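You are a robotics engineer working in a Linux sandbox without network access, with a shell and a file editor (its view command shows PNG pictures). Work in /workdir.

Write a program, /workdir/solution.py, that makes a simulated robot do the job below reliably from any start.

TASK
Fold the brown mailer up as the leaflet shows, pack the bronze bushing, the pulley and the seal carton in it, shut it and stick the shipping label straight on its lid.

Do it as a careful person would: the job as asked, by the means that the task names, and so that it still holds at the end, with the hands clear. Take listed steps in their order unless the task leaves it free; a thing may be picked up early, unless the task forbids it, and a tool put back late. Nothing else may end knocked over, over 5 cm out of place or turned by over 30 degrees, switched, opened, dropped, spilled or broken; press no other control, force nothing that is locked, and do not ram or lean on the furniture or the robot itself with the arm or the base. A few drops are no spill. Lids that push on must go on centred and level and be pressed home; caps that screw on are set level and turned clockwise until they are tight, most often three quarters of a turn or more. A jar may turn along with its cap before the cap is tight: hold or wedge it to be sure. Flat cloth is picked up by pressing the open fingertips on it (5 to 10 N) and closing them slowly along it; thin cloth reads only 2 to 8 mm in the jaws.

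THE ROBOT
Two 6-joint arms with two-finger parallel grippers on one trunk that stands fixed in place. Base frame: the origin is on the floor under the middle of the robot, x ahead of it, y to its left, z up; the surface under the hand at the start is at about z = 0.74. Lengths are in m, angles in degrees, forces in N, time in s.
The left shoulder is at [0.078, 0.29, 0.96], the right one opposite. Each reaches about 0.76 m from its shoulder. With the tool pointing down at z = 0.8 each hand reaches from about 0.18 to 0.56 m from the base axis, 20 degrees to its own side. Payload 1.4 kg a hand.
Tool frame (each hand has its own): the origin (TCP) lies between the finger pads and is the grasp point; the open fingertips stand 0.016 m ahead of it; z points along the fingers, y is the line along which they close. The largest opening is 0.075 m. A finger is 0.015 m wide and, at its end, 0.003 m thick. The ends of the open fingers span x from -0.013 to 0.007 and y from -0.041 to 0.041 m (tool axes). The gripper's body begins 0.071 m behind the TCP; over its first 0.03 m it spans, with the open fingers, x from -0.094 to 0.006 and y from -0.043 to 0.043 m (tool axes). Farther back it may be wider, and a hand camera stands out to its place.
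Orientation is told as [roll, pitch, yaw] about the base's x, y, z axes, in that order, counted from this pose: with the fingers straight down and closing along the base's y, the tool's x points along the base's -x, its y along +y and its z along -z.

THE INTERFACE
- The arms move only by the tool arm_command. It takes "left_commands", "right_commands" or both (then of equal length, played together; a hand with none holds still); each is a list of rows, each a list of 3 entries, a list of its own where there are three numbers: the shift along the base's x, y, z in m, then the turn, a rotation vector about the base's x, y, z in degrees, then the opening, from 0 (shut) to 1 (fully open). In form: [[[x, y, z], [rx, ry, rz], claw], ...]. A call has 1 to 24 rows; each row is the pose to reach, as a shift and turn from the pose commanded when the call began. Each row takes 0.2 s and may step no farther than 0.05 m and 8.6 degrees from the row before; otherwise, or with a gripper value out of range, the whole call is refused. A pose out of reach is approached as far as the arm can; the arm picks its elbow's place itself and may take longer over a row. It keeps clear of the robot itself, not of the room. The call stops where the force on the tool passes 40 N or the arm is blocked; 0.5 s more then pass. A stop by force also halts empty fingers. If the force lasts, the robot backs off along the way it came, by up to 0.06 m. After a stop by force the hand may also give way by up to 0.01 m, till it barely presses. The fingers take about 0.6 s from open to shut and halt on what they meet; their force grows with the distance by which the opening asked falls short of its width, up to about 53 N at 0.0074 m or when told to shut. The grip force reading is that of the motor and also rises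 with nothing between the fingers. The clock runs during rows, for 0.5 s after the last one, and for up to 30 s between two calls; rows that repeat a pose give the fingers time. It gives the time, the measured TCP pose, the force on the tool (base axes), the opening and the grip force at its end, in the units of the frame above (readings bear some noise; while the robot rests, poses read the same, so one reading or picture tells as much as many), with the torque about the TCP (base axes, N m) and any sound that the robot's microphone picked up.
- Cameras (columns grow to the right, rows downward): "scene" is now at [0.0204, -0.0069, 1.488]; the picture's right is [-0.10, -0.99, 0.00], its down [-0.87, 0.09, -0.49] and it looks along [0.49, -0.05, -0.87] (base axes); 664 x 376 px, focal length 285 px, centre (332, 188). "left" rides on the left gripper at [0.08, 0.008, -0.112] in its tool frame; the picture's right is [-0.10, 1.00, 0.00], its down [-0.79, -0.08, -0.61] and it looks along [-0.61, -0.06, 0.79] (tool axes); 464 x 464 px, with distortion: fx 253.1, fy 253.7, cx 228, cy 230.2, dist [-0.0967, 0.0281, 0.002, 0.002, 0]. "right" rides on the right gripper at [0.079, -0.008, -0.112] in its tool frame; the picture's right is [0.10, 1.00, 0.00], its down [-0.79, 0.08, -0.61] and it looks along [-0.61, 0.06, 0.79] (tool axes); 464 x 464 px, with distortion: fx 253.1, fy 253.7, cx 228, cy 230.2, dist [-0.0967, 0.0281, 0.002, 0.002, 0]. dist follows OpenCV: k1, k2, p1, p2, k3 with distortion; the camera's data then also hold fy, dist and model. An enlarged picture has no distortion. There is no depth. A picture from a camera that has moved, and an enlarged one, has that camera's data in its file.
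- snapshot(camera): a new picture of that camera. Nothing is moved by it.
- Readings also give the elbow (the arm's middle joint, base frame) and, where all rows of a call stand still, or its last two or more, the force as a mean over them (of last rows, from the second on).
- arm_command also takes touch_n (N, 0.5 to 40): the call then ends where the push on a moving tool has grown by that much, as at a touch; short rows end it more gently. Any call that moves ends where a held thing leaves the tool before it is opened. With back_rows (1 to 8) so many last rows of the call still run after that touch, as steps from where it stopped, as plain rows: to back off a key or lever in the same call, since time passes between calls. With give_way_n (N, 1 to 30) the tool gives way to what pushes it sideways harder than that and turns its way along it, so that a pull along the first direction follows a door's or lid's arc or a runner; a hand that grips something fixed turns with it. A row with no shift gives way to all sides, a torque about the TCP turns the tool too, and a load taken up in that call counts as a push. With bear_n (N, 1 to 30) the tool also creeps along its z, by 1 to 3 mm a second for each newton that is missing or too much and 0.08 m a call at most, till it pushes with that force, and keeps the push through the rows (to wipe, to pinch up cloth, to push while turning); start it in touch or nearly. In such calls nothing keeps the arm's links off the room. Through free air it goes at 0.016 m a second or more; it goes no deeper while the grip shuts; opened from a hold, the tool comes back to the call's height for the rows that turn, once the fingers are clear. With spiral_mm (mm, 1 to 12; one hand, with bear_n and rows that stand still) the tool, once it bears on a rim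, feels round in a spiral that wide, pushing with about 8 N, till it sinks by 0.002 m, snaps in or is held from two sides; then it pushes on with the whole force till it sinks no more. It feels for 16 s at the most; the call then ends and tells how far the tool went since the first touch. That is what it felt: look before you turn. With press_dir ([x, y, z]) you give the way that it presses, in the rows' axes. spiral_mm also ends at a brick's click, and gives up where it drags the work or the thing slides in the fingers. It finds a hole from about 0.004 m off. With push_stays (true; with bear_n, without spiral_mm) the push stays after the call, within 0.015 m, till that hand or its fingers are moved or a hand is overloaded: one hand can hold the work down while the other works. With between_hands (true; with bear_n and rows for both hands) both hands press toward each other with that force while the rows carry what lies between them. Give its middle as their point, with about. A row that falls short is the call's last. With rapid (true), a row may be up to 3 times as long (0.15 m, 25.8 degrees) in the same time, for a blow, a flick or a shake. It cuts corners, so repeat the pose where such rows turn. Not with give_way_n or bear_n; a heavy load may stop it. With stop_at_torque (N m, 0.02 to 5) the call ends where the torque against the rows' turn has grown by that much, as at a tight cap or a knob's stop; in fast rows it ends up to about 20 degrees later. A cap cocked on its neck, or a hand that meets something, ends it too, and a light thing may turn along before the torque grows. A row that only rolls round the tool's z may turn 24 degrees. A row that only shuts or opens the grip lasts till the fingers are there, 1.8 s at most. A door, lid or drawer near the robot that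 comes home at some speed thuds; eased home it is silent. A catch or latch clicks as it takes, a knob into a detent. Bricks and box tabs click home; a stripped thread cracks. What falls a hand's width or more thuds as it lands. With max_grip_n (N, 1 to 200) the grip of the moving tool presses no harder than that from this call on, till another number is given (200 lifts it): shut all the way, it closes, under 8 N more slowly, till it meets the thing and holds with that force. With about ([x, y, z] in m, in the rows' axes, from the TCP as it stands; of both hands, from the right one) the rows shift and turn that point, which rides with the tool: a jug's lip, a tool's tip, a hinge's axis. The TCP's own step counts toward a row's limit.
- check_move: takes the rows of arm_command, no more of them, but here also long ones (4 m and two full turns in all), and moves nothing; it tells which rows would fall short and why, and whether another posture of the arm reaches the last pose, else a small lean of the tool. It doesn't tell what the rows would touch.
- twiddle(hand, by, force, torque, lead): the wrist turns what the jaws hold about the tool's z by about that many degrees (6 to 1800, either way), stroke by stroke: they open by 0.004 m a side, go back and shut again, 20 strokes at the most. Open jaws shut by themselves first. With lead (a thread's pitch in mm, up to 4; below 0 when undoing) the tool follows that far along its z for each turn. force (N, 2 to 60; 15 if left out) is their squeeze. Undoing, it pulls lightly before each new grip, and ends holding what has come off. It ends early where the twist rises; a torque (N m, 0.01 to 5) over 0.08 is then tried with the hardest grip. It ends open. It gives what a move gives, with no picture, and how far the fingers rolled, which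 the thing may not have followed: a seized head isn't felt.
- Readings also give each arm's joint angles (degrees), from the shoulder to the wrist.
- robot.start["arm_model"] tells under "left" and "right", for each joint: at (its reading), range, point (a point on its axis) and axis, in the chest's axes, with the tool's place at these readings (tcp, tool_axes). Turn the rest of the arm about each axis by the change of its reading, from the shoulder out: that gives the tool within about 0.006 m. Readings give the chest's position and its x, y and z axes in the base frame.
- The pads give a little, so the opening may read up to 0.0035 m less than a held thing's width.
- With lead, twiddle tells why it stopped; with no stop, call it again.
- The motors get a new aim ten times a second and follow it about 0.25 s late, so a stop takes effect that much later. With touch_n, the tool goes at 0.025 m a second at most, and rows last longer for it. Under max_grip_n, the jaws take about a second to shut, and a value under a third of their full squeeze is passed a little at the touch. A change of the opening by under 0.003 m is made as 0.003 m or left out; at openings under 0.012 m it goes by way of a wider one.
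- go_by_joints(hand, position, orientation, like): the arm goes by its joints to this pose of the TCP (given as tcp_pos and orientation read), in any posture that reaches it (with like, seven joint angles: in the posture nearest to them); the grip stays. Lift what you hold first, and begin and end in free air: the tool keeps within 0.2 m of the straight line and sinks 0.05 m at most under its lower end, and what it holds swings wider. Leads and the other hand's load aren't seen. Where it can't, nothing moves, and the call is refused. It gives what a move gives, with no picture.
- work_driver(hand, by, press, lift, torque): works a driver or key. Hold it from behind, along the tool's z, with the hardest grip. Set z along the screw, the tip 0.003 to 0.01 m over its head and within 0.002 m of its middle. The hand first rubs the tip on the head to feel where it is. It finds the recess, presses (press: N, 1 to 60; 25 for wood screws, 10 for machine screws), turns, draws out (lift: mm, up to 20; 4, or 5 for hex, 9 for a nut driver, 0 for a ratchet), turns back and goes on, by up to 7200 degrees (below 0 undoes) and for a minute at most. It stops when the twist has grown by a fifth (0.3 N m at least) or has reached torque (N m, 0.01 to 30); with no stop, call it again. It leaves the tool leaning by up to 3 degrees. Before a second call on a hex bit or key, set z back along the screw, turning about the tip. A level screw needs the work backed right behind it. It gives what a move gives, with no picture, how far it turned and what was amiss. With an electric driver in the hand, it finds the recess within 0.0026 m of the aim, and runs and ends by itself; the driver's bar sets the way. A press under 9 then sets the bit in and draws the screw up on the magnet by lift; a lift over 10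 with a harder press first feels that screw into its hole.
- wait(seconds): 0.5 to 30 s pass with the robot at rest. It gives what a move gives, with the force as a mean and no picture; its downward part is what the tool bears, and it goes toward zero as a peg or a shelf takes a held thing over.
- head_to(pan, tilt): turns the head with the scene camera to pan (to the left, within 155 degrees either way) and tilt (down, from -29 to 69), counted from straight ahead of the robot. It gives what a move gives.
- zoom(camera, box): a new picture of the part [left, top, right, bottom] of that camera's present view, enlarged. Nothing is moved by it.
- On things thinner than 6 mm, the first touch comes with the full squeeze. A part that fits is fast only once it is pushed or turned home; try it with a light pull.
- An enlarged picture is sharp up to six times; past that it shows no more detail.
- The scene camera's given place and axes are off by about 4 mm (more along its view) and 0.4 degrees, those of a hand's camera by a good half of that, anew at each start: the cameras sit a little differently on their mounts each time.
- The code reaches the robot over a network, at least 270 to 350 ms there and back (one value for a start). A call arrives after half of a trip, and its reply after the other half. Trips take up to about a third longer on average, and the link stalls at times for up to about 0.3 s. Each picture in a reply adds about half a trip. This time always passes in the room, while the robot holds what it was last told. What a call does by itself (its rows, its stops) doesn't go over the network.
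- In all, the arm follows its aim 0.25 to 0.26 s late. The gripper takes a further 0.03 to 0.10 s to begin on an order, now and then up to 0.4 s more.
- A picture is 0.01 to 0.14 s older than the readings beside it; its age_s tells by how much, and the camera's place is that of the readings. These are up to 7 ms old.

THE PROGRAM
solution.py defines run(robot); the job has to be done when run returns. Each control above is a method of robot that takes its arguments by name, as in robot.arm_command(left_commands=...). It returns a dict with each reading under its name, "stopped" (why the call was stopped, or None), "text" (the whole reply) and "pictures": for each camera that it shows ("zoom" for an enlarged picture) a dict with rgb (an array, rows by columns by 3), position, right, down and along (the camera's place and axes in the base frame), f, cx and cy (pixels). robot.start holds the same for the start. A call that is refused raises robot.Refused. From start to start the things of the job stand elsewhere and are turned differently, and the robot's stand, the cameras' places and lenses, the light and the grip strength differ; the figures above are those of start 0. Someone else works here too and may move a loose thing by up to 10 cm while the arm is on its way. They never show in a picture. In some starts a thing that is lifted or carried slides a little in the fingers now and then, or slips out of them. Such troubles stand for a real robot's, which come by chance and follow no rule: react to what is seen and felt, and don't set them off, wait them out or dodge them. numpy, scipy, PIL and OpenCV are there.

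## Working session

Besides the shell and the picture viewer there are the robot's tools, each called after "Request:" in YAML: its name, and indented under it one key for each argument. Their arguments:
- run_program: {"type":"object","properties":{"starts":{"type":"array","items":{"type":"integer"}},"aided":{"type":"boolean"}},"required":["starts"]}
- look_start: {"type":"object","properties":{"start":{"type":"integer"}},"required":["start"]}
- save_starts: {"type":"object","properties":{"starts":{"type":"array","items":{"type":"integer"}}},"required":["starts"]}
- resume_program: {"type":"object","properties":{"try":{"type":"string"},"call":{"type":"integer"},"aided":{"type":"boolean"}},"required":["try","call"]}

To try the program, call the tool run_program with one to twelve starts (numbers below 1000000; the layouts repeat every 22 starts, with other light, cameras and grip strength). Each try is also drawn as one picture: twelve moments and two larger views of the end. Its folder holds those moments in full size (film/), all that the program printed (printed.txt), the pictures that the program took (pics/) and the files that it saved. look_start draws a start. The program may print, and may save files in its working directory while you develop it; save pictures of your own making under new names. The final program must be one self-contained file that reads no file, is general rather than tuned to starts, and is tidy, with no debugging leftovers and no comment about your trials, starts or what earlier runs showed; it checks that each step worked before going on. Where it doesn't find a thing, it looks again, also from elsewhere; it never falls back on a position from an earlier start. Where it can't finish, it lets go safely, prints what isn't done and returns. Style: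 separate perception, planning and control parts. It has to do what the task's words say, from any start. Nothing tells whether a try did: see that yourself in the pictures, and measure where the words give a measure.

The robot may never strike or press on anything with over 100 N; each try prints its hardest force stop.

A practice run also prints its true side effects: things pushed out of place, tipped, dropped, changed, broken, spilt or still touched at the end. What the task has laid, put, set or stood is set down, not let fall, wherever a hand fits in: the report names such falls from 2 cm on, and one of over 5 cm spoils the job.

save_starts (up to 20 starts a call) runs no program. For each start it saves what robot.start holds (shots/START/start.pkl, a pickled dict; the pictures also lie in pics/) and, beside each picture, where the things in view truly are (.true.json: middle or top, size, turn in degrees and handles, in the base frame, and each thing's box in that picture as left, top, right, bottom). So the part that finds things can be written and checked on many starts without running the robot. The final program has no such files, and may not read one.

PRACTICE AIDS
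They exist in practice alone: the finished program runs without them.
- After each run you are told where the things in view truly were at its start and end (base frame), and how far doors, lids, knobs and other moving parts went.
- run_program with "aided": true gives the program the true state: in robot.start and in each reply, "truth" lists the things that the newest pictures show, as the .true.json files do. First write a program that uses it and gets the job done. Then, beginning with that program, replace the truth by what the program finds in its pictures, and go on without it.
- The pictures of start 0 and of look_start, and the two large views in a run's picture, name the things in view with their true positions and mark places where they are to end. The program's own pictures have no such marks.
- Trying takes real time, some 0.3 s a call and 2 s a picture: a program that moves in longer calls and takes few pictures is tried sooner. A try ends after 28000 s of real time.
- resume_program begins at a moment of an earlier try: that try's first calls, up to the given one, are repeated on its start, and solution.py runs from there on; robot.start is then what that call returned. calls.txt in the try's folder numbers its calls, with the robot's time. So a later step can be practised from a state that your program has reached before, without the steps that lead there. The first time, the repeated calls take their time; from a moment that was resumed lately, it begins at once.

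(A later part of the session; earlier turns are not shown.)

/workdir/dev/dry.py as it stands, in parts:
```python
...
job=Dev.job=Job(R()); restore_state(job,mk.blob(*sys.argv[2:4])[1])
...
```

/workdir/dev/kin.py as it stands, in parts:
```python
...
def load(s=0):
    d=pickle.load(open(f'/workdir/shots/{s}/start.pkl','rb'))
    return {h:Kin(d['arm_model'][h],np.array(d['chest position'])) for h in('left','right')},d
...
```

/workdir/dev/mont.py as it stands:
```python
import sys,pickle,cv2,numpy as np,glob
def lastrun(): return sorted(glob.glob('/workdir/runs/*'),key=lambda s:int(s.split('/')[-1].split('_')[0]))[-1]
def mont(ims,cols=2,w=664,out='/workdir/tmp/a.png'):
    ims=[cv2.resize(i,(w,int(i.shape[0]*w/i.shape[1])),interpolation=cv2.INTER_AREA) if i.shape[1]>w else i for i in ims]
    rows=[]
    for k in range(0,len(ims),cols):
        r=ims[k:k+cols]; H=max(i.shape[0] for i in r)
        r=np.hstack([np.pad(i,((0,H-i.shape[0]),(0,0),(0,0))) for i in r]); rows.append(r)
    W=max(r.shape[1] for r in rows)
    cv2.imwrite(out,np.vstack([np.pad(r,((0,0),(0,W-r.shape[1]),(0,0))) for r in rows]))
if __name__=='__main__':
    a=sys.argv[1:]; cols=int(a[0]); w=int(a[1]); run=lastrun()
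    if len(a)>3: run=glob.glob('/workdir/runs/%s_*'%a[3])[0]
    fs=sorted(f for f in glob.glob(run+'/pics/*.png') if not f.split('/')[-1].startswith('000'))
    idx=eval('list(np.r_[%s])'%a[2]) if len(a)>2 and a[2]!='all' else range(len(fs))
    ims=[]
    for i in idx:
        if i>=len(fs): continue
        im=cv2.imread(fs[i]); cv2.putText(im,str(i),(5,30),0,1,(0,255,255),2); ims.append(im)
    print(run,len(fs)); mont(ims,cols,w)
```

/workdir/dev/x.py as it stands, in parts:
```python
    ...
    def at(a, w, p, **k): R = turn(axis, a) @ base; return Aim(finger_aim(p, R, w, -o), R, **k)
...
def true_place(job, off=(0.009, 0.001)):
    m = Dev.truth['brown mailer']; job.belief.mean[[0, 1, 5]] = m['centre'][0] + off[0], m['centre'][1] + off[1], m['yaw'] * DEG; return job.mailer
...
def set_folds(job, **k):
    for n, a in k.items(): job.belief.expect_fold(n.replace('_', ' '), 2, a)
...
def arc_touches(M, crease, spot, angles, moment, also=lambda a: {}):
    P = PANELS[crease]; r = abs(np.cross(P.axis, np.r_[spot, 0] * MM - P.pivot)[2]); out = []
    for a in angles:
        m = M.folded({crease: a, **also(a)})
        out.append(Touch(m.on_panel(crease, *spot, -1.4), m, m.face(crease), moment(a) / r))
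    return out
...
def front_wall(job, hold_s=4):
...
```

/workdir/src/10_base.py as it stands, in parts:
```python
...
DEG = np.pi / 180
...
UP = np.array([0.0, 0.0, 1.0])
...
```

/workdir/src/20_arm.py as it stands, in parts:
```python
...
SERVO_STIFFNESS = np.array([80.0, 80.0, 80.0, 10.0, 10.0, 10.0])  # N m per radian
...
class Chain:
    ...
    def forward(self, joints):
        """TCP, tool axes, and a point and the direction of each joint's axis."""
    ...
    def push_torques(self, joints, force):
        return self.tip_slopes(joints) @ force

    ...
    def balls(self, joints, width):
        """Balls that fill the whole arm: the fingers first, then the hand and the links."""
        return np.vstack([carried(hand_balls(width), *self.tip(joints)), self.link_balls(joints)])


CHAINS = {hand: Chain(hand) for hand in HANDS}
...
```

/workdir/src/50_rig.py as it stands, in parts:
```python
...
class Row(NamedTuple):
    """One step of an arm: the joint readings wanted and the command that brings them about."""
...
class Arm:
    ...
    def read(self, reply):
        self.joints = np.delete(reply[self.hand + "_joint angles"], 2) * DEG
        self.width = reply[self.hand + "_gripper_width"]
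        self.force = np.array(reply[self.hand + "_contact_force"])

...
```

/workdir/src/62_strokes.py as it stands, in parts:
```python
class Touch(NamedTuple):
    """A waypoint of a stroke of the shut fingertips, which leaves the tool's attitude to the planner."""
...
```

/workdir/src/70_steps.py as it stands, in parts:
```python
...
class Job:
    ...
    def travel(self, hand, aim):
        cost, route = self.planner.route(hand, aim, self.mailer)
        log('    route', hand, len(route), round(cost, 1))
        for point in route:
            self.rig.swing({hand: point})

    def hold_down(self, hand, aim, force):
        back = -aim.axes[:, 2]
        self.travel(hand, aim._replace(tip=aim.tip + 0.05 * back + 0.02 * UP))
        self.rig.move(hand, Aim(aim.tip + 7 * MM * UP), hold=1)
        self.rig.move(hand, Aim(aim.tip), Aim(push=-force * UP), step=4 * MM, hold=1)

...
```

```bash
cd /workdir && cat src/62_strokes.py src/70_steps.py dev/wrap.py dev/x.py dev/e13.py
```

```text
class Touch(NamedTuple):
    """A waypoint of a stroke of the shut fingertips, which leaves the tool's attitude to the planner."""
    place: np.ndarray
    mailer: Mailer  # as it will be folded by then
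    toward: np.ndarray = NO_PUSH  # the way in which the fingertips face the card
    force: float = 0.0
    back: float = 0.0  # how far the tool is drawn back along its length


def sample_attitudes(count=110, steepest=72):
    """Tool axes spread evenly over all leans and rolls."""
    leans = np.degrees(np.arccos(np.linspace(1, cos(steepest), count)))
    return np.array([
        leaning((cos(137.5 * n), sin(137.5 * n)), lean, (cos(roll), sin(roll)))
        for n, lean in enumerate(leans) for roll in range(0, 360, 18)
    ])


ATTITUDES = sample_attitudes()
ARM_GAP = 0.04  # between the two arms


def tips_for(touch, axes):
    """The fingertips' middle when their leading corner is at a touch's place."""
    lead = np.tanh(3 * touch.toward @ axes)
    corner = np.stack([1.5 + 5.5 * lead[..., 0], 3 * lead[..., 1], np.full(lead.shape[:-1], touch.back / MM)], -1) * MM
    return touch.place - (axes @ corner[..., None])[..., 0]


def shortfall(room, scale):
    """A cost that grows with the room that is missing, at the worst place and at all of them."""
    missing = (np.minimum(room, 0) / scale) ** 2
    return 0.7 * missing.max(-1) + 0.3 * missing.sum(-1)


class Planner:
    """Finds attitudes and ways that keep an arm within its reach and off everything that it is not to touch."""

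    def __init__(self, arms):
        self.arms = arms
        self.things = np.array([[0.0, 0.0, 0.0, 0.0]])  # balls that fill what stands on the table

    def costs(self, hand, tips, axes, width, mailers, others=None):
        """How bad poses are (under 1: good, over 20: unfit), and their joint readings."""
        arm = self.arms[hand]
        others = self.arms[other(hand)].balls() if others is None else others
        joints = arm.postures(tips, axes)
        margins = arm.chain.margin(joints)
        costs, fit = np.full(len(tips), np.inf), margins > 3
        if not fit.any():
            return costs, joints
        shape = hand_balls(width)
        spare = np.clip(0.12 * (-shape[:, 2] - 4 * MM), 0, 8 * MM)
        balls, links = carried(shape, tips[fit], axes[fit]), arm.chain.link_balls(joints[fit])
        large = np.concatenate([balls[:, shape[:, 3] > 5 * MM], links], 1)
        forward = np.concatenate([balls, links[:, :5]], 1)
        cost = (np.maximum(14 - margins[fit], 0) / 4) ** 2 + 0.5 * (1 + axes[fit, 2, 2])
        cost += shortfall(balls[..., 2] - balls[..., 3] - 2 * spare - TABLE_Z, 3 * MM)
        cost += np.max([shortfall(m.distance(balls[..., :3]) - balls[..., 3] - spare, 3 * MM) for m in mailers], 0)
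        cost += np.max([shortfall(m.distance(links[:, :5, :3]) - links[:, :5, 3] - 8 * MM, 3 * MM) for m in mailers], 0)
        cost += shortfall(gaps(large, others[others[:, 3] > 5 * MM]) - ARM_GAP, 6 * MM)
        cost += shortfall(gaps(forward, self.things) - 12 * MM, 3 * MM)
        cost += shortfall(np.maximum(forward[..., 0] - 0.18, forward[..., 2] - 0.895) - forward[..., 3], 4 * MM)
        cost += shortfall(0.69 - large[..., 0] - large[..., 3], 5 * MM)
        cost += shortfall(np.linalg.norm(links[:, 5:, :3] - balls[:, -1:, :3], axis=2) - 0.085, 5 * MM)
        costs[fit] = cost
        return costs, joints

    def stroke(self, hand, touches, others=None, start=None):
        """The worst pose's cost and the aims of the best way through the touches."""
        total, postures, history = np.zeros(1), None if start is None else start[None], []
        for touch in touches:
            tips = tips_for(touch, ATTITUDES)
            costs, joints = self.costs(hand, tips, ATTITUDES, 0.0, [touch.mailer], others)
            best = np.argsort(costs)[:min(300, np.isfinite(costs).sum())]
            if len(best) == 0:
                return np.inf, []
            steps = np.zeros((1, len(best))) if postures is None else cdist(postures, joints[best], "sqeuclidean") / (22 * DEG) ** 2
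            ways = total[:, None] + steps
            total, postures = ways.min(0) + costs[best], joints[best]
            history.append((best, ways.argmin(0), costs[best], tips[best], touch))
        aims, worst, index = [], 0.0, total.argmin()
        for best, before, costs, tips, touch in history[::-1]:
            aims.insert(0, Aim(tips[index], ATTITUDES[best[index]], 0.0, touch.force * touch.toward))
            worst, index = max(worst, costs[index]), before[index]
        return worst, aims

    def swept(self, hand, aims):
        """The larger balls that an arm fills on its way through aims."""
        arm = self.arms[hand]
        balls = np.vstack([arm.balls(arm.postures(aim.tip, aim.axes), aim.width) for aim in aims])
        return balls[balls[:, 3] > 5 * MM]

    def hold(self, hand, places, mailers, others):
        """Cost and aim of the best way to hold the card down at one of some places while the other arm works."""
        axes = ATTITUDES[ATTITUDES[:, 2, 2] < -cos(52)]
        options = []
        for place in places:
            tips = tips_for(Touch(place, None, -UP), axes)
            costs = self.costs(hand, tips, axes, 0.0, mailers, others)[0]
            best = np.argsort(costs)[:40]
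            costs = costs[best] + self.costs(hand, tips[best] - 0.04 * axes[best, :, 2], axes[best], 0.0, mailers[:1])[0]
            options.append((costs.min(), Aim(tips[best[costs.argmin()]], axes[best[costs.argmin()]], 0.0)))
        return min(options, key=lambda option: option[0])

    def route(self, hand, aim, mailer):
        """Aims between which the arm can swing joint by joint from where it is to another aim."""
        arm = self.arms[hand]
        here = arm.aim()._replace(push=NO_PUSH)

        def over(point, height):
            return point._replace(tip=np.r_[point.tip[:2], max(point.tip[2], TABLE_Z + height)])

        high = ready_aim(hand, aim.width)
        routes = [[aim]]
        for height in (0.12, 0.19, 0.26):
            routes += [[over(aim, height), aim], [over(here, height), aim], [over(here, height), over(aim, height), aim]]
        routes += [[high, aim], [over(here, 0.19), high, aim], [over(here, 0.19), high, over(aim, 0.19), aim]]
        best = (np.inf, [aim])
        for route in routes:
            corners = [arm.postures(point.tip, point.axes) for point in [here] + route]
            if min(map(arm.chain.margin, corners[1:])) > 3:
                joints = np.vstack([np.linspace(a, b, 10)[1:] for a, b in zip(corners, corners[1:])])[:-1]
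                tips, axes = map(np.array, zip(*map(arm.pose_at, joints)))
                cost = self.costs(hand, tips - 8 * MM * UP, axes, max(aim.width, here.width), [mailer])[0].max()
                best = min(best, (cost, route), key=lambda option: option[0])
                if cost < 1:
                    break
        return best


# ======================================================================================
# The job, step by step
# ======================================================================================


class Job:
    def __init__(self, robot):
        self.belief = Belief()
        self.rig = Rig(robot, self.belief)
        self.eyes = Eyes(self.rig, self.belief)
        self.planner = Planner(self.rig.arms)

    @property
    def mailer(self):
        return self.belief.mailer()

    def get_bearings(self):
        self.rig.swing({hand: rest_aim(hand) for hand in HANDS})
        _, centre, _ = search_flat_blank(self.belief, self.eyes.survey())
        if not self.eyes.find_flat_blank(np.r_[centre, TABLE_Z]):
            raise Failure("the flat mailer was not found")
        for hand in HANDS:
            self.rig.swing({hand: ready_aim(hand)})
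            for aim in calibration_aims(self.rig.arms[hand], self.rig.arms[other(hand)], self.mailer, 6):
                self.rig.swing({hand: aim}, hold=3)
                self.eyes.calibrate_with(hand)
            self.rig.swing({hand: ready_aim(hand)})
            self.rig.swing({hand: rest_aim(hand)})

    def press_down(self, aims, force):
        rig = self.rig
        rig.swing({hand: aim._replace(tip=aim.tip + 0.08 * UP) for hand, aim in aims.items()})
        rig.move_together({hand: [Aim(aim.tip + 0.008 * UP)] for hand, aim in aims.items()}, hold=1)
        rig.move_together({hand: [Aim(aim.tip), Aim(push=-force * UP)] for hand, aim in aims.items()}, step=5 * MM, hold=1)

    def lift_off(self, *hands):
        arms = [self.rig.arms[hand] for hand in hands]
        self.rig.move_together({
            arm.hand: [Aim(arm.pose()[0], push=arm.row.push * UP), Aim(), Aim(arm.pose()[0] + 0.08 * UP)] for arm in arms
        })

    def place_blank(self, middle, yaw, force=8.0):
        """Drag the flat blank with two fingertips till its middle lies at a place and it has a yaw."""

        def error():
            return np.r_[middle - self.mailer.at(*TURNING_POINT)[:2], 0], wrap(yaw - self.mailer.yaw)

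        def arrived():
            return np.linalg.norm(error()[0]) < 0.012 and abs(error()[1]) < 4

        for _ in range(7):
            if arrived():
                return
            shift, swing = error()
            aims = drag_grips(self.mailer.on_panel("bottom", *TURNING_POINT[:2], 1.4), shift, np.clip(1.5 * swing, -65, 65))
            self.press_down(aims, force)
            turned = 0.0
            for _ in range(3):
                shift, swing = error()
                swing = np.clip(swing, -70 - turned, 70 - turned)
                paths = drag_paths(aims, shift, swing, force)
                self.rig.move_together(paths, step=30 * MM, spin=8, hold=1)
                aims, turned = {hand: path[-1] for hand, path in paths.items()}, turned + swing
                self.eyes.find_flat_blank(np.r_[middle, TABLE_Z])
                if arrived() or abs(turned) > 65:
                    break
            self.lift_off(*HANDS)
            self.rig.swing({hand: ready_aim(hand) for hand in HANDS})
            self.eyes.find_flat_blank(np.r_[middle, TABLE_Z])
        raise Failure("the flat mailer could not be brought into place")

    def travel(self, hand, aim):
        cost, route = self.planner.route(hand, aim, self.mailer)
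        log('    route', hand, len(route), round(cost, 1))
        for point in route:
            self.rig.swing({hand: point})

    def hold_down(self, hand, aim, force):
        back = -aim.axes[:, 2]
        self.travel(hand, aim._replace(tip=aim.tip + 0.05 * back + 0.02 * UP))
        self.rig.move(hand, Aim(aim.tip + 7 * MM * UP), hold=1)
        self.rig.move(hand, Aim(aim.tip), Aim(push=-force * UP), step=4 * MM, hold=1)

    def let_go(self, hand):
        aim = self.rig.arms[hand].aim()
        self.rig.move(hand, Aim(), Aim(aim.tip + 8 * MM * UP), Aim(aim.tip - 0.06 * aim.axes[:, 2] + 0.02 * UP))


# ---------------------------------------------------------------- development wrapper
import pickle, time, traceback, inspect
np.set_printoptions(suppress=True, precision=1, linewidth=220)
_log = open('log.txt', 'w')
def log(*a): print(*a, file=_log, flush=True)
SHORT = lambda k: ''.join(w[0] for w in k.replace('brown mailer ', '').replace('lid wing','Wing').replace('wall top','Top').replace('outer wall','Outer').replace('inner wall','Inner').split())
class Dev:
    n = 0; truth = {}; now = {}; marks = {}; views = []; job = None; last = None; npic = 0
class Proxy:
    def __init__(s, robot): s._r = robot; s.start = robot.start; s.note(robot.start)
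    def note(s, r):
        Dev.last = r
        for t in r.get('truth') or []: Dev.truth[t['name']] = t
        Dev.now = {t['name'].replace('brown mailer ', ''): t['now'] for t in r.get('truth') or [] if 'now' in t}
    def __getattr__(s, name):
        def call(**kw):
            r = getattr(s._r, name)(**kw); Dev.n += 1; s.note(r)
            ex = {k: v for k, v in r.items() if not k.startswith(('left_', 'right_', 'chest', 'head', 'truth', 'pict', 'text', 'time', 'left joints', 'right joints')) and v is not None and v != ''}
            if ex: log('   #%d EXTRA' % Dev.n, ex)
            return r
        return call
def viewdata(v, rgb=True): return (v.name, {k: x for k, x in v.picture.items() if rgb or k != 'rgb'}, v.joints, v.widths)
def snapshot_state(job):
    ov = job.eyes.overview
    return pickle.dumps(dict(n=Dev.n, truth=Dev.truth, belief=job.belief.__dict__, rows={h: tuple(a.row) for h, a in job.rig.arms.items()},
        reads={h: (a.joints, a.width) for h, a in job.rig.arms.items()}, overview=ov and viewdata(ov, False),
        job={k: v for k, v in job.__dict__.items() if k not in ('belief', 'rig', 'eyes', 'planner')}, things=job.planner.things))
def restore_state(job, blob):
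    d = pickle.loads(blob); Dev.n = d['n']; Dev.truth = {**d['truth'], **Dev.truth}; job.belief.__dict__.update(d['belief']); job.__dict__.update(d['job']); job.planner.things = d.get('things', job.planner.things)
    for h, a in job.rig.arms.items(): a.row = Row(*d['rows'][h]); a.joints, a.width = d['reads'][h]
    if d['overview']:
        n, p, j, w = d['overview']; job.eyes.overview = View(n, dict(p, rgb=np.zeros((376, 664, 3), np.uint8)), j, w)
def mark(name=None):
    Dev.marks[str(Dev.n)] = snapshot_state(Dev.job)
    if name: Dev.marks[name] = Dev.marks[str(Dev.n)]; log('MARK', name, Dev.n)
_play, _view, _update = Rig.play, Rig.view, Eyes.update
def play(s, rows, hold=0, **o):
    try: return _play(s, rows, hold, **o)
    finally:
        mark()
        if getattr(Dev, 'trace', False): ang(); [show(h) for h in rows]
def view(s, name, box=None):
    v = _view(s, name, box); Dev.views.append(dict(view=viewdata(v), n=Dev.n, prior=pickle.dumps(Dev.job.belief.__dict__), truth=Dev.last.get('truth'))); Dev.npic += 1; return v
def update(s, views, *a, **k):
    r = _update(s, views, *a, **k); M = s.belief.mailer()
    Dev.views[-1]['post'] = pickle.dumps(s.belief.__dict__)
    log('  #%d pic%d %s fit %.2f' % (Dev.n, Dev.npic - 1, views[0].name, r), M.origin[:2] * 1e3, '%.1f' % M.yaw, {SHORT(k): round(v) for k, v in M.angles.items() if abs(v) > 1}); return r
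Rig.play, Rig.view, Eyes.update = play, view, update
def show(h, tag=''):
    a = Dev.job.rig.arms[h]; M = Dev.job.mailer; p = a.pose()[0]
    log('    ', tag, h[0], 'tip', M.axes.T @ (p - M.origin) * 1e3, 'lag', M.axes.T @ (a.aim().tip - p) * 1e3, 'F', M.axes.T @ a.force, 'w %.1f' % (a.width * 1e3))
def ang(tag=''):
    m = Dev.truth.get('brown mailer')
    if m: log('  #%d' % Dev.n, tag, m['centre'], m['yaw'], m['tilt'], {SHORT(k): round(v) for k, v in sorted(Dev.now.items()) if abs(v) > 1})
def peek(x=0, y=20, z=40, r=0.2): return Dev.job.eyes.close_view(Dev.job.mailer.at(x, y, z), r)
def run(robot):
    if 'left_tcp_pos' not in robot.start: robot.start.update({k: v for k, v in pickle.load(open('/workdir/shots/0/start.pkl', 'rb')).items() if k != 'truth'})
    job = Dev.job = Job(Proxy(robot)); t = time.time()
    if 'RESUME' in globals(): restore_state(job, RESUME)
    try: exp(job)
    except Exception:
        log(traceback.format_exc()[-900:]); ang('failed'); peek()
    finally:
        pickle.dump(Dev.views, open('views.pkl', 'wb')); pickle.dump(Dev.marks, open('marks.pkl', 'wb')); log('calls', Dev.n, 'real %.0f s' % (time.time() - t))
def finger_aim(place, axes, width, side):
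    "middle of the fingertips when the finger on the given side has its pad's tip at a place"
    return place - axes[:, 1] * np.sign(axes[:, 1] @ side) * width / 2
def reach_to(job, hand, tip, axes, width=0.0, up=0.08):
    job.rig.swing({hand: Aim(tip + up * UP, axes, width)})
def press(job, hand, tip, axes, force, up=0.08):
    rig = job.rig
    reach_to(job, hand, tip, axes, None if False else 0.0, up); rig.move(hand, Aim(tip + 6 * MM * UP), hold=2); rig.settle(hand)
    rig.move(hand, Aim(tip), Aim(push=-force * UP), step=3 * MM, hold=1)
def let_go(job, hand, up=0.08, away=None):
    aim = job.rig.arms[hand].aim(); job.rig.move(hand, Aim(), Aim(aim.tip + (up * UP if away is None else away)))
def pinch_lift(job, hand, hinge, out, length, cam, tilt=42, pitch=0, grip=12, force=22, gap=7):
    rig, M = job.rig, job.mailer; o = M.way(*out, 0); axis = np.cross(o, UP); w0 = min(JAW_SPAN, (length + 2 * gap) * MM)
    place = M.at(*hinge, 2.8) - o * (w0 - length * MM) / 2
    base = leaning(M.way(*cam, 0), pitch, M.way(*cam, 0))
    def at(a, w, p, **k): R = turn(axis, a) @ base; return Aim(finger_aim(p, R, w, -o), R, **k)
    rig.swing({hand: at(-3, w0, place + 0.07 * UP, width=w0)})
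    rig.move(hand, at(-3, w0, place + 0.006 * UP), hold=2); rig.settle(hand); show(hand, 'hover')
    down = -force * UP
    rig.move(hand, at(-3, w0, place), Aim(push=down), step=3 * MM, hold=1); show(hand, 'pressed')
    rig.move(hand, Aim(width=0.02, push=down), hold=6, max_grip_n=grip); w = rig.arms[hand].width; place = place + o * (w0 - w) / 2; show(hand, 'pinched')
    rig.move(hand, *[at(a, w, place, push=down) for a in np.linspace(0, tilt, 8)], spin=4, hold=2); ang('lifted'); show(hand)
    peek(hinge[0], hinge[1], 20, 0.12)
    rig.move(hand, Aim(width=JAW_SPAN, push=down), hold=1, max_grip_n=200)
    rig.move(hand, at(tilt, w, place + 0.01 * UP), at(10, w, place + 0.07 * UP)); ang('rest')
def relook(job, shift=0.008, r=0.26, **folds):
    job.belief.expect_place(shift, 3)
    for k, (a, s) in folds.items(): job.belief.expect_fold(k.replace('_', ' '), s, a)
    return job.eyes.update([peek(0, 40, 30, r)], reaches=(12, 8, 5, 3, 2))
def true_place(job, off=(0.009, 0.001)):
    m = Dev.truth['brown mailer']; job.belief.mean[[0, 1, 5]] = m['centre'][0] + off[0], m['centre'][1] + off[1], m['yaw'] * DEG; return job.mailer
def now(name): return Dev.now.get(name, np.nan)
def true_things(job):
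    b = []
    for n in ('bronze bushing', 'pulley', 'seal carton'):
        b.append(np.r_[Dev.truth[n]['centre'][:2], TABLE_Z, 0.03])
    f = Dev.truth['label feeder']; R = turn(UP, f['yaw'])
    for x in (-.04, 0, .04):
        for y in (-.07, -.04, 0, .04): b.append(np.r_[R @ [x, y, 0] + np.r_[f['centre'][:2], TABLE_Z + 0.052], 0.03])
    job.planner.things = np.array(b)
def set_folds(job, **k):
    for n, a in k.items(): job.belief.expect_fold(n.replace('_', ' '), 2, a)
def true_folds(job):
    for n, a in Dev.now.items():
        if n in CREASES: job.belief.expect_fold(n, 1.0, a)
def tell(job, aims, tag=''):
    M = job.mailer
    for a in aims:
        w = -M.axes.T @ a.axes[:, 2]; c = M.axes.T @ a.axes[:, 0]
        log('     ', tag, (M.axes.T @ (a.tip - M.origin) * 1e3).round(), 'lean %.0f to %.0f' % (np.degrees(np.arccos(w[2])), np.degrees(np.arctan2(w[1], w[0]))), 'cam', c)
def wait(job, s):
    if 'DRY' not in globals(): job.rig.take(job.rig.robot.wait(seconds=s))
def arc_touches(M, crease, spot, angles, moment, also=lambda a: {}):
    P = PANELS[crease]; r = abs(np.cross(P.axis, np.r_[spot, 0] * MM - P.pivot)[2]); out = []
    for a in angles:
        m = M.folded({crease: a, **also(a)})
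        out.append(Touch(m.on_panel(crease, *spot, -1.4), m, m.face(crease), moment(a) / r))
    return out
def touch_on(M, name, spot, folds, force=0):
    m = M.folded(folds); return Touch(m.on_panel(name, *spot, -1.4), m, m.face(name), force)
def home(job):
    for h in HANDS: job.travel(h, ready_aim(h))
def back_wall(job, hold_s=5):
    rig=job.rig; P=job.planner; M=job.mailer; X=20
    T=[Touch(M.at(X,292,6),M,back=0.06),Touch(M.at(X,292,6),M),Touch(M.at(X,260,6),M.folded({'back wall':3}))]
    T+=[touch_on(M,'tuck flap',(X,250),{'back wall':a,'lid':.45*a},0.3) for a in (10,20,30)]
    T+=[touch_on(M,'lid',(X,165),{'back wall':42,'lid':12},0.7)]
    T+=arc_touches(M,'back wall',(X,106),[55,70,90,110,130,140,150,158],lambda a:0.003*(0.45*a+3),lambda a:{'lid':min(0,90-a),'tuck flap':np.interp(a,[70,90],[20,0])})
    c,aims=P.stroke('left',T,P.swept('right',[rest_aim('right')])); log('stroke',c); tell(job,aims[::4]+aims[-1:])
    hold=Aim(M.at(-40,-24,4),M.tool((0,-sin(33),cos(33)),(-1,0,0)),0.0)
    job.hold_down('right',hold,20)
    h='left'; job.travel(h,aims[0]); rig.move(h,aims[1],hold=2); rig.settle(h)
    rig.move(h,*aims[2:8],step=10*MM,hold=1); ang(); show(h)
    rig.move(h,*aims[8:12],step=8*MM,hold=1); ang(); show(h); peek(0,50,50,.18); mark('over')
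    rig.move(h,*[a._replace(push=f*t.toward) for a,t,f in zip(aims[12:],T[12:],(10,18,20))],step=8*MM,hold=2); ang(); show(h)
    wait(job,hold_s); ang(); show(h)
    peek(0,30,50,.18)
    rig.move(h,*[a._replace(push=NO_PUSH) for a in aims[:6:-1]],step=15*MM); a=rig.arms[h].aim(); rig.move(h,Aim(a.tip-0.10*a.axes[:,2])); ang()
    true_folds(job); job.let_go('right'); home(job)
    peek(0,30,50,.2); ang(); true_folds(job); mark('back')
def front_wall(job, hold_s=4):
    rig=job.rig; P=job.planner; M=job.mailer; a0=M.angles['front wall']
    T=arc_touches(M,'front wall',(40,-106),[a0+8,40,55,70,90,110,130,140,150,158],lambda a:0.003*(0.45*a+3))
    T=[Touch(M.at(40,-135,6),M,back=0.06),Touch(M.at(40,-135,6),M),Touch(M.at(40,-108,8),T[0].mailer)]+T
    c,aims=P.stroke('right',T,P.swept('left',[rest_aim('left')])); log('stroke',c); tell(job,aims[::6])
    c,hold=P.hold('left',[M.at(x,y,2.8) for x in (-70,-45) for y in (22,30)],[t.mailer for t in T[3::3]+T[-1:]],P.swept('right',aims)); log('hold',c); tell(job,[hold])
    job.hold_down('left',hold,20)
    h='right'; job.travel(h,aims[0]); rig.move(h,aims[1],hold=2); rig.settle(h)
    rig.move(h,*aims[2:10],step=8*MM,hold=1); ang(); show(h); mark('over2')
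    rig.move(h,*[a._replace(push=f*t.toward) for a,t,f in zip(aims[10:],T[10:],(10,18,20))],step=8*MM,hold=2); ang(); show(h)
    wait(job,hold_s); ang(); show(h); peek(0,0,30,.15)
    rig.move(h,*[a._replace(push=NO_PUSH) for a in aims[:4:-1]],step=15*MM); a=rig.arms[h].aim(); rig.move(h,Aim(a.tip-0.06*a.axes[:,2])); ang()
    true_folds(job); job.let_go('left'); home(job)
    peek(0,30,50,.2); peek(0,0,30,.12); ang(); true_folds(job); mark('front')
def ear_touches(M, side, end, top=168, r=36, z=12):
    sx = -1 if side == 'left' else 1; sy = -1 if end == 'front' else 1; name = '%s %s ear' % (side, end); a0 = M.angles[name]
    spot = (sx * (90 + r), sy * (51.7 + z))
    T = arc_touches(M, name, spot, np.linspace(a0, top, int((top - a0) / 24) + 2), lambda a: 0.001 * (0.45 * max(a, 0) + 6))
    p = T[0].place - 0.009 * T[0].toward
    return name, [Touch(p, M, T[0].toward, back=0.07), Touch(p, M, T[0].toward)] + T
def exp(job):
    rig=job.rig; P=job.planner; M=true_place(job,(0.0105,-0.0005)); set_folds(job,front_wall=81); h='right'
    job.hold_down('left',Aim(M.at(0,80,3),M.tool((0,.2,1),(-1,0,0)),0.0),15)
    R=M.tool((0,-sin(35),cos(35)),(-1,0,0))
    def at(a):
        m=M.folded({'front wall':a}); return Aim(tips_for(Touch(m.on_panel('front wall',30,-106,-1.4),m,m.face('front wall')),R),R,0.0)
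    job.travel(h,Aim(at(65).tip-0.06*R[:,2],R,0.0)); rig.move(h,at(65))
    for a in (90,98,108,125):
        rig.move(h,at(80),at(a),step=6*MM,hold=2); ang(a); rig.move(h,at(80),at(65),step=8*MM,hold=1); ang('rest')
    # push it outward
    rig.move(h,Aim(at(65).tip+0.06*UP)); R=M.tool((-.3,.5,1),(-1,0,0))
    def back(a):
        m=M.folded({'front wall':a}); return Aim(tips_for(Touch(m.on_panel('front wall',30,-106,1.4),m,-m.face('front wall')),R),R,0.0)
    job.let_go('left'); job.travel('right',ready_aim('right')); h='left'
    job.travel(h,Aim(back(115).tip+0.05*UP,R,0.0)); rig.move(h,back(115))
    for a in (88,78,68):
        rig.move(h,back(100),back(a),step=6*MM,hold=2); ang(a); rig.move(h,back(100),back(115),step=8*MM,hold=1); ang('rest')
```

```bash
cd /workdir && cat dev/dry.py dev/mk.py dev/off.py dev/out.sh dev/fake.py; ls runs 2>/dev/null | tail -3; ls; cat dev/e11.py dev/e12.py
```

```text
"python3 dev/dry.py exp.py RUN MARK : reach/clearance check with an ideal robot"
import sys,os; sys.path.insert(0,'/workdir/dev'); import mk,pickle,numpy as np
sys.argv[1]=os.path.abspath(sys.argv[1]); os.chdir('/workdir/tmp')
src=mk.source(sys.argv[1]); exec(compile(src,'solution.py','exec'))
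log=print
st=pickle.load(open('/workdir/shots/5/start.pkl','rb'))
class R:
    start=st
job=Dev.job=Job(R()); restore_state(job,mk.blob(*sys.argv[2:4])[1])
def play(s,rows,hold=0,**o):
    n=max(map(len,rows.values())); gap=1; mar=99; low=9
    for k in range(n):
        for h,r in rows.items(): a=s.arms[h]; a.row=r[min(k,len(r)-1)]; a.joints=a.row.wanted; a.width=a.row.width; mar=min(mar,a.chain.margin(a.joints))
        B={h:a.chain.balls(a.joints+a.errors(a.joints,NO_PUSH),a.width)+np.r_[a.belief.mean[BASE_SHIFT[h]],0] for h,a in s.arms.items()}
        gap=min(gap,gap_between(*B.values())); low=min([low]+[(B[h][66:,2]-B[h][66:,3]).min()-TABLE_Z for h in rows])
    Dev.n+=1
    if gap<0.04 or mar<6 or low<0.015: print('   !',Dev.n,list(rows),n,'rows gap %.0f margin %.0f low %.0f'%(gap*1e3,mar,low*1e3),[a.joints/DEG for h,a in s.arms.items() if h in rows])
    return {}
Rig.play=play; Rig.settle=lambda *a,**k:None; Rig.turn_head=lambda *a:None
peek=ang=show=mark=lambda *a,**k:None
for n in ('update','close_view','survey','find_flat_blank'): setattr(Eyes,n,lambda *a,**k:1)
Rig.view=lambda *a,**k:None
DRY=True
exp(job); print('ok',Dev.n)
"python3 dev/mk.py exp.py [RUN MARK]: builds solution.py for an experiment"
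import sys,glob,pickle
def source(exp): return ''.join(open(f).read() for f in sorted(glob.glob('/workdir/src/*.py')))+open('/workdir/dev/wrap.py').read()+open('/workdir/dev/x.py').read()+open(exp).read()
def blob(run,mark):
    d=(glob.glob('/workdir/runs/%s_*'%run)+glob.glob('/workdir/runs/%s'%run))[0]; return d,pickle.load(open(d+'/marks.pkl','rb'))[mark]
if __name__=='__main__':
    s=source(sys.argv[1])
    if len(sys.argv)>2:
        d,b=blob(*sys.argv[2:4]); s+='\nRESUME='+repr(b)+'\n'; print(d.split('/')[-1],'call',pickle.loads(b)['n'])
    compile(s,'solution.py','exec'); open('/workdir/solution.py','w').write(s)
"offline helpers"
import sys,os,glob,pickle,time
sys.path.insert(0,'/workdir/dev'); import mont
for f in sorted(glob.glob('/workdir/src/*.py')): exec(compile(open(f).read(),f,'exec'))
np.set_printoptions(suppress=True,precision=2,linewidth=200)
def oldview(r):
    name={'zoom':'scene','hzleft':'left','hzright':'right'}.get(r['cam'],r['cam']); R=r['read']
    return View(name,r['pic'],{h:np.array(R[h+'_joint angles'])[[0,1,3,4,5,6]]*DEG for h in HANDS},{h:R[h+'_gripper_width'] for h in HANDS})
def draw(b,v,state=None,im=None,col=(0,255,0),k=1):
    im=cv2.resize(v.picture['rgb'][:,:,::-1],None,fx=k,fy=k,interpolation=cv2.INTER_CUBIC) if im is None else im
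    o=Outline(b.mailer(state),b.camera(v,state)[0],b.robot_balls(v,state))
    for u in o.pixels: cv2.circle(im,tuple(np.round(((u+.5)*k-.5)*16).astype(int).tolist()),16,col,-1,cv2.LINE_AA,4)
    return im
#!/bin/bash
d=$(ls -d /workdir/runs/* | sort -t/ -k4 -n | tail -1); sed 's/  */ /g' $d/log.txt | cut -c1-${W:-260}; [ -n "$1" ] && python3 /workdir/dev/mont.py "$@"; date
"offline robot: exec after off.py"
class FakeRobot:
    def __init__(s,st=5): s.start=pickle.load(open('/workdir/shots/%d/start.pkl'%st,'rb'))
def fake_job(st=5,place=None):
    job=Job(FakeRobot(st))
    if place is not None: job.belief.mean[[0,1,5]]=place[0],place[1],place[2]*DEG
    return job
def put(arm,aim):
    q=arm.joints_for(aim.tip,aim.axes); arm.joints=q; arm.width=aim.width or 0; arm.row=Row(q,q,arm.width,NO_PUSH,np.zeros(6))
037_start5
038_start5
039_start5
dev
old
pics
runs
shots
solution.py
src
start0
tmp
def exp(job):
    set_folds(job,tuck_flap=21); back_wall(job)
    if 'DRY' in globals(): set_folds(job,back_wall=90,lid=-35,left_back_ear=-40,right_back_ear=-40)
    front_wall(job)
def exp(job):
    rig=job.rig; P=job.planner; set_folds(job,front_wall=96,left_front_ear=-45,right_front_ear=-45,tuck_flap=21); M=job.mailer; h='right'
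    name,T=ear_touches(M.folded({'front wall':92}),'left','front',top=165)
    c,aims=P.stroke(h,T,P.swept('left',[rest_aim('left')])); log('stroke',c); tell(job,aims[1::2]+aims[-1:])
    c,hold=P.hold('left',[M.at(x,y,2.8) for x in (-60,0) for y in (80,130)],[M],P.swept(h,aims)); log('hold',c); tell(job,[hold])
    job.hold_down('left',hold,15)
    job.travel(h,aims[0]); rig.move(h,aims[1],hold=2); rig.settle(h); show(h)
    rig.move(h,*aims[2:7],step=8*MM,hold=1); ang(); show(h); peek(-80,-40,30,.1)
    for f,t in ((2.3,0),(4,0),(4,10),(4,20),(8,20)):
        rig.move(h,*aims[7:],Aim(push=f*T[-1].toward),step=8*MM,hold=2); ang((f,t)); show(h)
        if t: wait(job,t); ang()
        if f==4 and t==0: peek(-80,-40,30,.1)
        rig.move(h,*[a._replace(push=NO_PUSH) for a in aims[:5:-1]],step=12*MM,hold=1); ang('rest'); mark()
    a=rig.arms[h].aim(); rig.move(h,Aim(a.tip-0.07*a.axes[:,2])); true_folds(job); job.let_go('left'); home(job); peek(-80,-40,30,.1); ang()
```

```bash
cd /workdir && python3 - <<'E'
import re
s=open('dev/x.py').read()
s=s.replace("def front_wall(job, hold_s=4):","def front_wall(job, hold_s=4, X=20):")
s=s.replace("T=arc_touches(M,'front wall',(40,-106)","T=arc_touches(M,'front wall',(X,-106)").replace("T=[Touch(M.at(40,-135,6),M,back=0.06),Touch(M.at(40,-135,6),M),Touch(M.at(40,-108,8),T[0].mailer)]+T","T=[Touch(M.at(X,-135,6),M,back=0.06),Touch(M.at(X,-135,6),M),Touch(M.at(X,-108,8),T[0].mailer)]+T")
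s=s.replace("[M.at(x,y,2.8) for x in (-70,-45) for y in (22,30)]","[M.at(x,y,2.8) for x in (-130,-146) for y in (20,0)]").replace("job.hold_down('left',hold,20)\n    h='right'; job.travel(h,aims[0])","job.hold_down('left',hold,26)\n    h='right'; job.travel(h,aims[0])")
open('dev/x.py','w').write(s)
E
cat > dev/e14.py <<'E'
def exp(job):
    true_place(job,(0.0095,0)); set_folds(job,tuck_flap=20,back_wall=91,lid=-27,front_wall=17,left_back_ear=-44,right_back_ear=-44)
    front_wall(job,6)
E
python3 dev/dry.py dev/e14.py 036 back; python3 -c "
import json,glob
for t in json.load(open(glob.glob('/workdir/shots/5/pics/*scene*.true.json')[0])): print(t)" | cut -c1-220
```

```text
stroke 1.158812815754237
       [  29. -156.   62.] lean 21 to -69 cam [-0.7  0.6  0.3]
       [ 23. -77.  48.] lean 31 to -82 cam [-0.7  0.5  0.4]
       [20. -1. 24.] lean 31 to -82 cam [-0.7  0.5  0.4]
hold 0.0887615162786884
       [-129.   15.    5.] lean 24 to 121 cam [ 0.1  0.9 -0.3]
    route left 2 0.0
    route right 1 0.0
    route left 2 0.0
    route right 1 0.1
ok 126
time_s
things
```

```bash
cd /workdir && python3 dev/mk.py dev/e14.py 036 back
```

```text
036_start5 call 112
```

Request:
resume_program:
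  try: "036_start5"
  call: 112
  aided: true

```text
start 5: the program ran to its end; ended at 311 s after 5 calls; force stops 0; side effects: mp box left side is still touched; picture: runs/040_start5/film.png
truly, at the start (base frame, m): brown mailer middle [0.353, 0.16, 0.741], turned -91.0 degrees; bronze bushing middle [0.293, 0.471, 0.749], turned 61.0 degrees; brown mailer inside top [0.357, 0.16, 0.743], turned -91.0 degrees; pulley middle [0.457, 0.446, 0.748], turned 45.0 degrees; seal carton middle [0.604, 0.357, 0.748], turned 109.0 degrees; shipping label middle [0.375, -0.267, 0.815], turned -94.0 degrees; label feeder middle [0.423, -0.27, 0.777], turned -94.0 degrees; brown mailer left front ear middle [0.274, 0.275, 0.741], turned to -0.0 degrees (shut 90.0, open 0.0); brown mailer left outer wall middle [0.356, 0.285, 0.741], turned to -0.0 degrees (shut 90.0, open 0.0); brown mailer left wall top middle [0.357, 0.32, 0.741], turned to -0.0 degrees (shut 90.0, open 0.0); brown mailer left inner wall middle [0.358, 0.354, 0.741], turned to -0.0 degrees (shut 90.0, open 0.0); brown mailer front wall middle [0.27, 0.162, 0.741], turned to 0.0 degrees (shut 90.0, open 0.0); brown mailer left back ear middle [0.437, 0.271, 0.741], turned to 0.0 degrees (shut 90.0, open 0.0); brown mailer back wall middle [0.436, 0.158, 0.741], turned to -0.0 degrees (shut 90.0, open 0.0); brown mailer right front ear middle [0.269, 0.05, 0.741], turned to -0.0 degrees (shut 90.0, open 0.0); brown mailer left lid wing middle [0.52, 0.261, 0.741], turned to 0.0 degrees (shut 90.0, open 0.0)
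truly, at the end (base frame, m): brown mailer middle [0.392, 0.058, 0.742], turned 4.0 degrees; bronze bushing middle [0.293, 0.471, 0.749], turned 61.0 degrees; brown mailer inside top [0.392, 0.062, 0.743], turned 4.0 degrees; pulley middle [0.457, 0.446, 0.748], turned 45.0 degrees; seal carton middle [0.604, 0.357, 0.748], turned 109.0 degrees; shipping label middle [0.375, -0.267, 0.815], turned -94.0 degrees; brown mailer left outer wall middle [0.267, 0.05, 0.741], turned to -0.0 degrees (shut 90.0, open 0.0); brown mailer left wall top middle [0.233, 0.047, 0.741], turned to 0.3 degrees (shut 90.0, open 0.0); brown mailer left back ear middle [0.282, 0.116, 0.772], turned to -43.4 degrees (shut 90.0, open 0.0); brown mailer left inner wall middle [0.199, 0.045, 0.742], turned to 0.0 degrees (shut 90.0, open 0.0); brown mailer left front ear middle [0.285, -0.03, 0.75], turned to 0.1 degrees (shut 90.0, open 0.0); brown mailer left lid wing middle [0.283, 0.121, 0.85], turned to 0.1 degrees (shut 90.0, open 0.0); brown mailer back wall middle [0.389, 0.108, 0.773], turned to 92.2 degrees (shut 90.0, open 0.0); brown mailer front wall middle [0.398, -0.023, 0.751], turned to 17.3 degrees (shut 90.0, open 0.0); brown mailer lid middle [0.388, 0.128, 0.85], turned to -27.1 degrees (shut 90.0, open 0.0); brown mailer tuck flap middle [0.386, 0.151, 0.923], turned to 20.5 degrees (shut 90.0, open 0.0)
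truly, parts that move: brown mailer left front ear turns from 90 (shut) to 0 (open) degrees: -0 at the start, -0 to 0.1 on the way, 0.1 at the end; brown mailer left outer wall turns from 90 (shut) to 0 (open) degrees: -0 at the start, -0 to -0 on the way, -0 at the end; brown mailer left wall top turns from 90 (shut) to 0 (open) degrees: -0 at the start, -0 to 0.3 on the way, 0.3 at the end; brown mailer left inner wall turns from 90 (shut) to 0 (open) degrees: -0 at the start, -0 to -0 on the way, 0 at the end; brown mailer front wall turns from 90 (shut) to 0 (open) degrees: 0 at the start, 0 to 17.3 on the way, 17.3 at the end; brown mailer left back ear turns from 90 (shut) to 0 (open) degrees: 0 at the start, -77.6 to 0.2 on the way, -43.4 at the end; brown mailer back wall turns from 90 (shut) to 0 (open) degrees: -0 at the start, -0 to 161 on the way, 92.2 at the end; brown mailer right front ear turns from 90 (shut) to 0 (open) degrees: -0 at the start, -0 to 0.1 on the way, 0.1 at the end
```

```bash
cd /workdir && dev/out.sh 3 520 0-2
```

```text
stroke 1.158812815754237
 [ 29. -156. 62.] lean 21 to -69 cam [-0.7 0.6 0.3]
 [ 23. -77. 48.] lean 31 to -82 cam [-0.7 0.5 0.4]
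 [20. -1. 24.] lean 31 to -82 cam [-0.7 0.5 0.4]
hold 0.0887615162786884
 [-129. 15. 5.] lean 24 to 121 cam [ 0.1 0.9 -0.3]
 route left 2 0.0
 #116 EXTRA {'left hand out of reach, approached as far as the arm can': "row 9 (row 9: the arm would meet the robot's body; short by 0.015 m and 3.0 degrees)"}
ne 1266, in hold_down
 self.rig.move(hand, Aim(aim.tip), Aim(push=-force * UP), step=4 * MM, hold=1)
 ~~~~~~~~~~~~~^^^^^^^^^^^^^^^^^^^^^^^^^^^^^^^^^^^^^^^^^^^^^^^^^^^^^^^^^^^^^^^^
 File "solution.py", line 896, in move
 return self.move_together({hand: aims}, **options)
 ~~~~~~~~~~~~~~~~~~^^^^^^^^^^^^^^^^^^^^^^^^^
 File "solution.py", line 893, in move_together
 return self.play({hand: rows[hand][1:] for hand in paths}, hold, **options)
 ~~~~~~~~~^^^^^^^^^^^^^^^^^^^^^^^^^^^^^^^^^^^^^^^^^^^^^^^^^^^^^^^^^^^
 File "solution.py", line 1310, in play
 try: return _play(s, rows, hold, **o)
 ~~~~~^^^^^^^^^^^^^^^^^^^^
 File "solution.py", line 860, in play
 raise Stopped(trouble)
<run_path>.Stopped: left hand out of reach, approached as far as the arm can: row 9 (row 9: the arm would meet the robot's body; short by 0.015 m and 3.0 degrees)

 #116 failed [0.392, 0.058, 0.742] 4.0 0 {'bw': 92, 'fw': 17, 'lbe': -43, 'l': -27, 'tf': 20}
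calls 117 real 13 s
/workdir/runs/040_start5 2
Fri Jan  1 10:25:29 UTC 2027
```

```bash
cd /workdir && tail -5 runs/040_start5/calls.txt | cut -c1-400; grep -h "robot's body" runs/*/log.txt | cut -c1-200; cat > tmp/t.py <<'E'
exec(open('/workdir/dev/off.py').read())
for run in ('040','036'):
    m=pickle.load(open(glob.glob('/workdir/runs/%s_*/marks.pkl'%run)[0],'rb'))
    for k in sorted([k for k in m if k.isdigit()],key=int)[-2:]:
        d=pickle.loads(m[k]); r=Row(*d['rows']['left']); ch=CHAINS['left']
        print(run,k,ch.forward(r.command)[0],ch.forward(r.command)[1].round(2).tolist())
        for F in (10,20,26):
            q=r.wanted+ch.push_torques(r.wanted,-F*UP)/SERVO_STIFFNESS
            B=ch.balls(q,0); B=B[B[:,2]<.9]; i=np.argmin(B[:,0]-B[:,3]); print('  ',F,(ch.forward(q)[0]*1e3).round(),(B[i]*1e3).round(), q/DEG)
E
python3 tmp/t.py
```

```text
113 303.3 s arm_command
114 305.3 s arm_command
115 307.2 s arm_command
116 309.8 s arm_command
117 310.2 s zoom
   #70 EXTRA {'left hand out of reach, approached as far as the arm can': "row 8 (row 8: the arm would meet the robot's body; short by 0.003 m and 0.0 degrees)"}
<run_path>.Stopped: left hand out of reach, approached as far as the arm can: row 8 (row 8: the arm would meet the robot's body; short by 0.003 m and 0.0 degrees)
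   #116 EXTRA {'left hand out of reach, approached as far as the arm can': "row 5 (row 5: the arm would meet the robot's body; short by 0.007 m and 2.0 degrees)"}
<run_path>.Stopped: left hand out of reach, approached as far as the arm can: row 5 (row 5: the arm would meet the robot's body; short by 0.007 m and 2.0 degrees)
   #116 EXTRA {'left hand out of reach, approached as far as the arm can': "row 9 (row 9: the arm would meet the robot's body; short by 0.015 m and 3.0 degrees)"}
<run_path>.Stopped: left hand out of reach, approached as far as the arm can: row 9 (row 9: the arm would meet the robot's body; short by 0.015 m and 3.0 degrees)
040 115 [0.27 0.07 0.76] [[0.02, 0.98, 0.21], [0.96, 0.05, -0.29], [-0.29, 0.21, -0.93]]
   10 [240. 101. 743.] [198. 109. 817.  14.] [ 52.45  21.96 142.02   2.11  88.57 -35.95]
   20 [216. 125. 731.] [181. 127. 808.  14.] [ 52.45  24.   143.42   5.39  87.18 -35.42]
   26 [202. 140. 726.] [170. 138. 805.  14.] [ 52.45  25.23 144.26   7.36  86.34 -35.1 ]
040 116 [0.26 0.08 0.75] [[0.02, 0.98, 0.2], [0.96, 0.03, -0.27], [-0.27, 0.2, -0.94]]
   10 [236. 102. 735.] [195. 110. 808.  14.] [ 53.    23.91 142.3    0.52  88.58 -36.1 ]
   20 [214. 125. 723.] [178. 127. 801.  14.] [ 53.    25.92 143.61   3.54  87.17 -35.59]
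   26 [200. 139. 718.] [169. 137. 797.  14.] [ 53.    27.12 144.39   5.36  86.32 -35.29]
036 115 [0.32 0.08 0.75] [[0.33, 0.73, 0.59], [0.94, -0.2, -0.28], [-0.09, 0.65, -0.75]]
   10 [289. 106. 721.] [198.  98. 867.  40.] [ 55.69  33.04 149.63 -28.66 105.35 -56.65]
   20 [252. 137. 696.] [187. 114. 854.  40.] [ 55.69  35.33 150.94 -21.8  100.88 -55.01]
   26 [229. 157. 686.] [180. 124. 847.  40.] [ 55.69  36.69 151.73 -17.68  98.19 -54.03]
036 116 [0.32 0.08 0.75] [[0.33, 0.73, 0.6], [0.94, -0.21, -0.26], [-0.07, 0.65, -0.76]]
   10 [288. 106. 714.] [197.  97. 860.  40.] [ 55.9   35.27 149.24 -30.17 105.73 -56.97]
   20 [252. 137. 690.] [187. 113. 847.  40.] [ 55.9   37.54 150.48 -23.44 101.16 -55.34]
   26 [229. 156. 679.] [180. 123. 841.  40.] [ 55.9   38.9  151.23 -19.4   98.41 -54.36]
```

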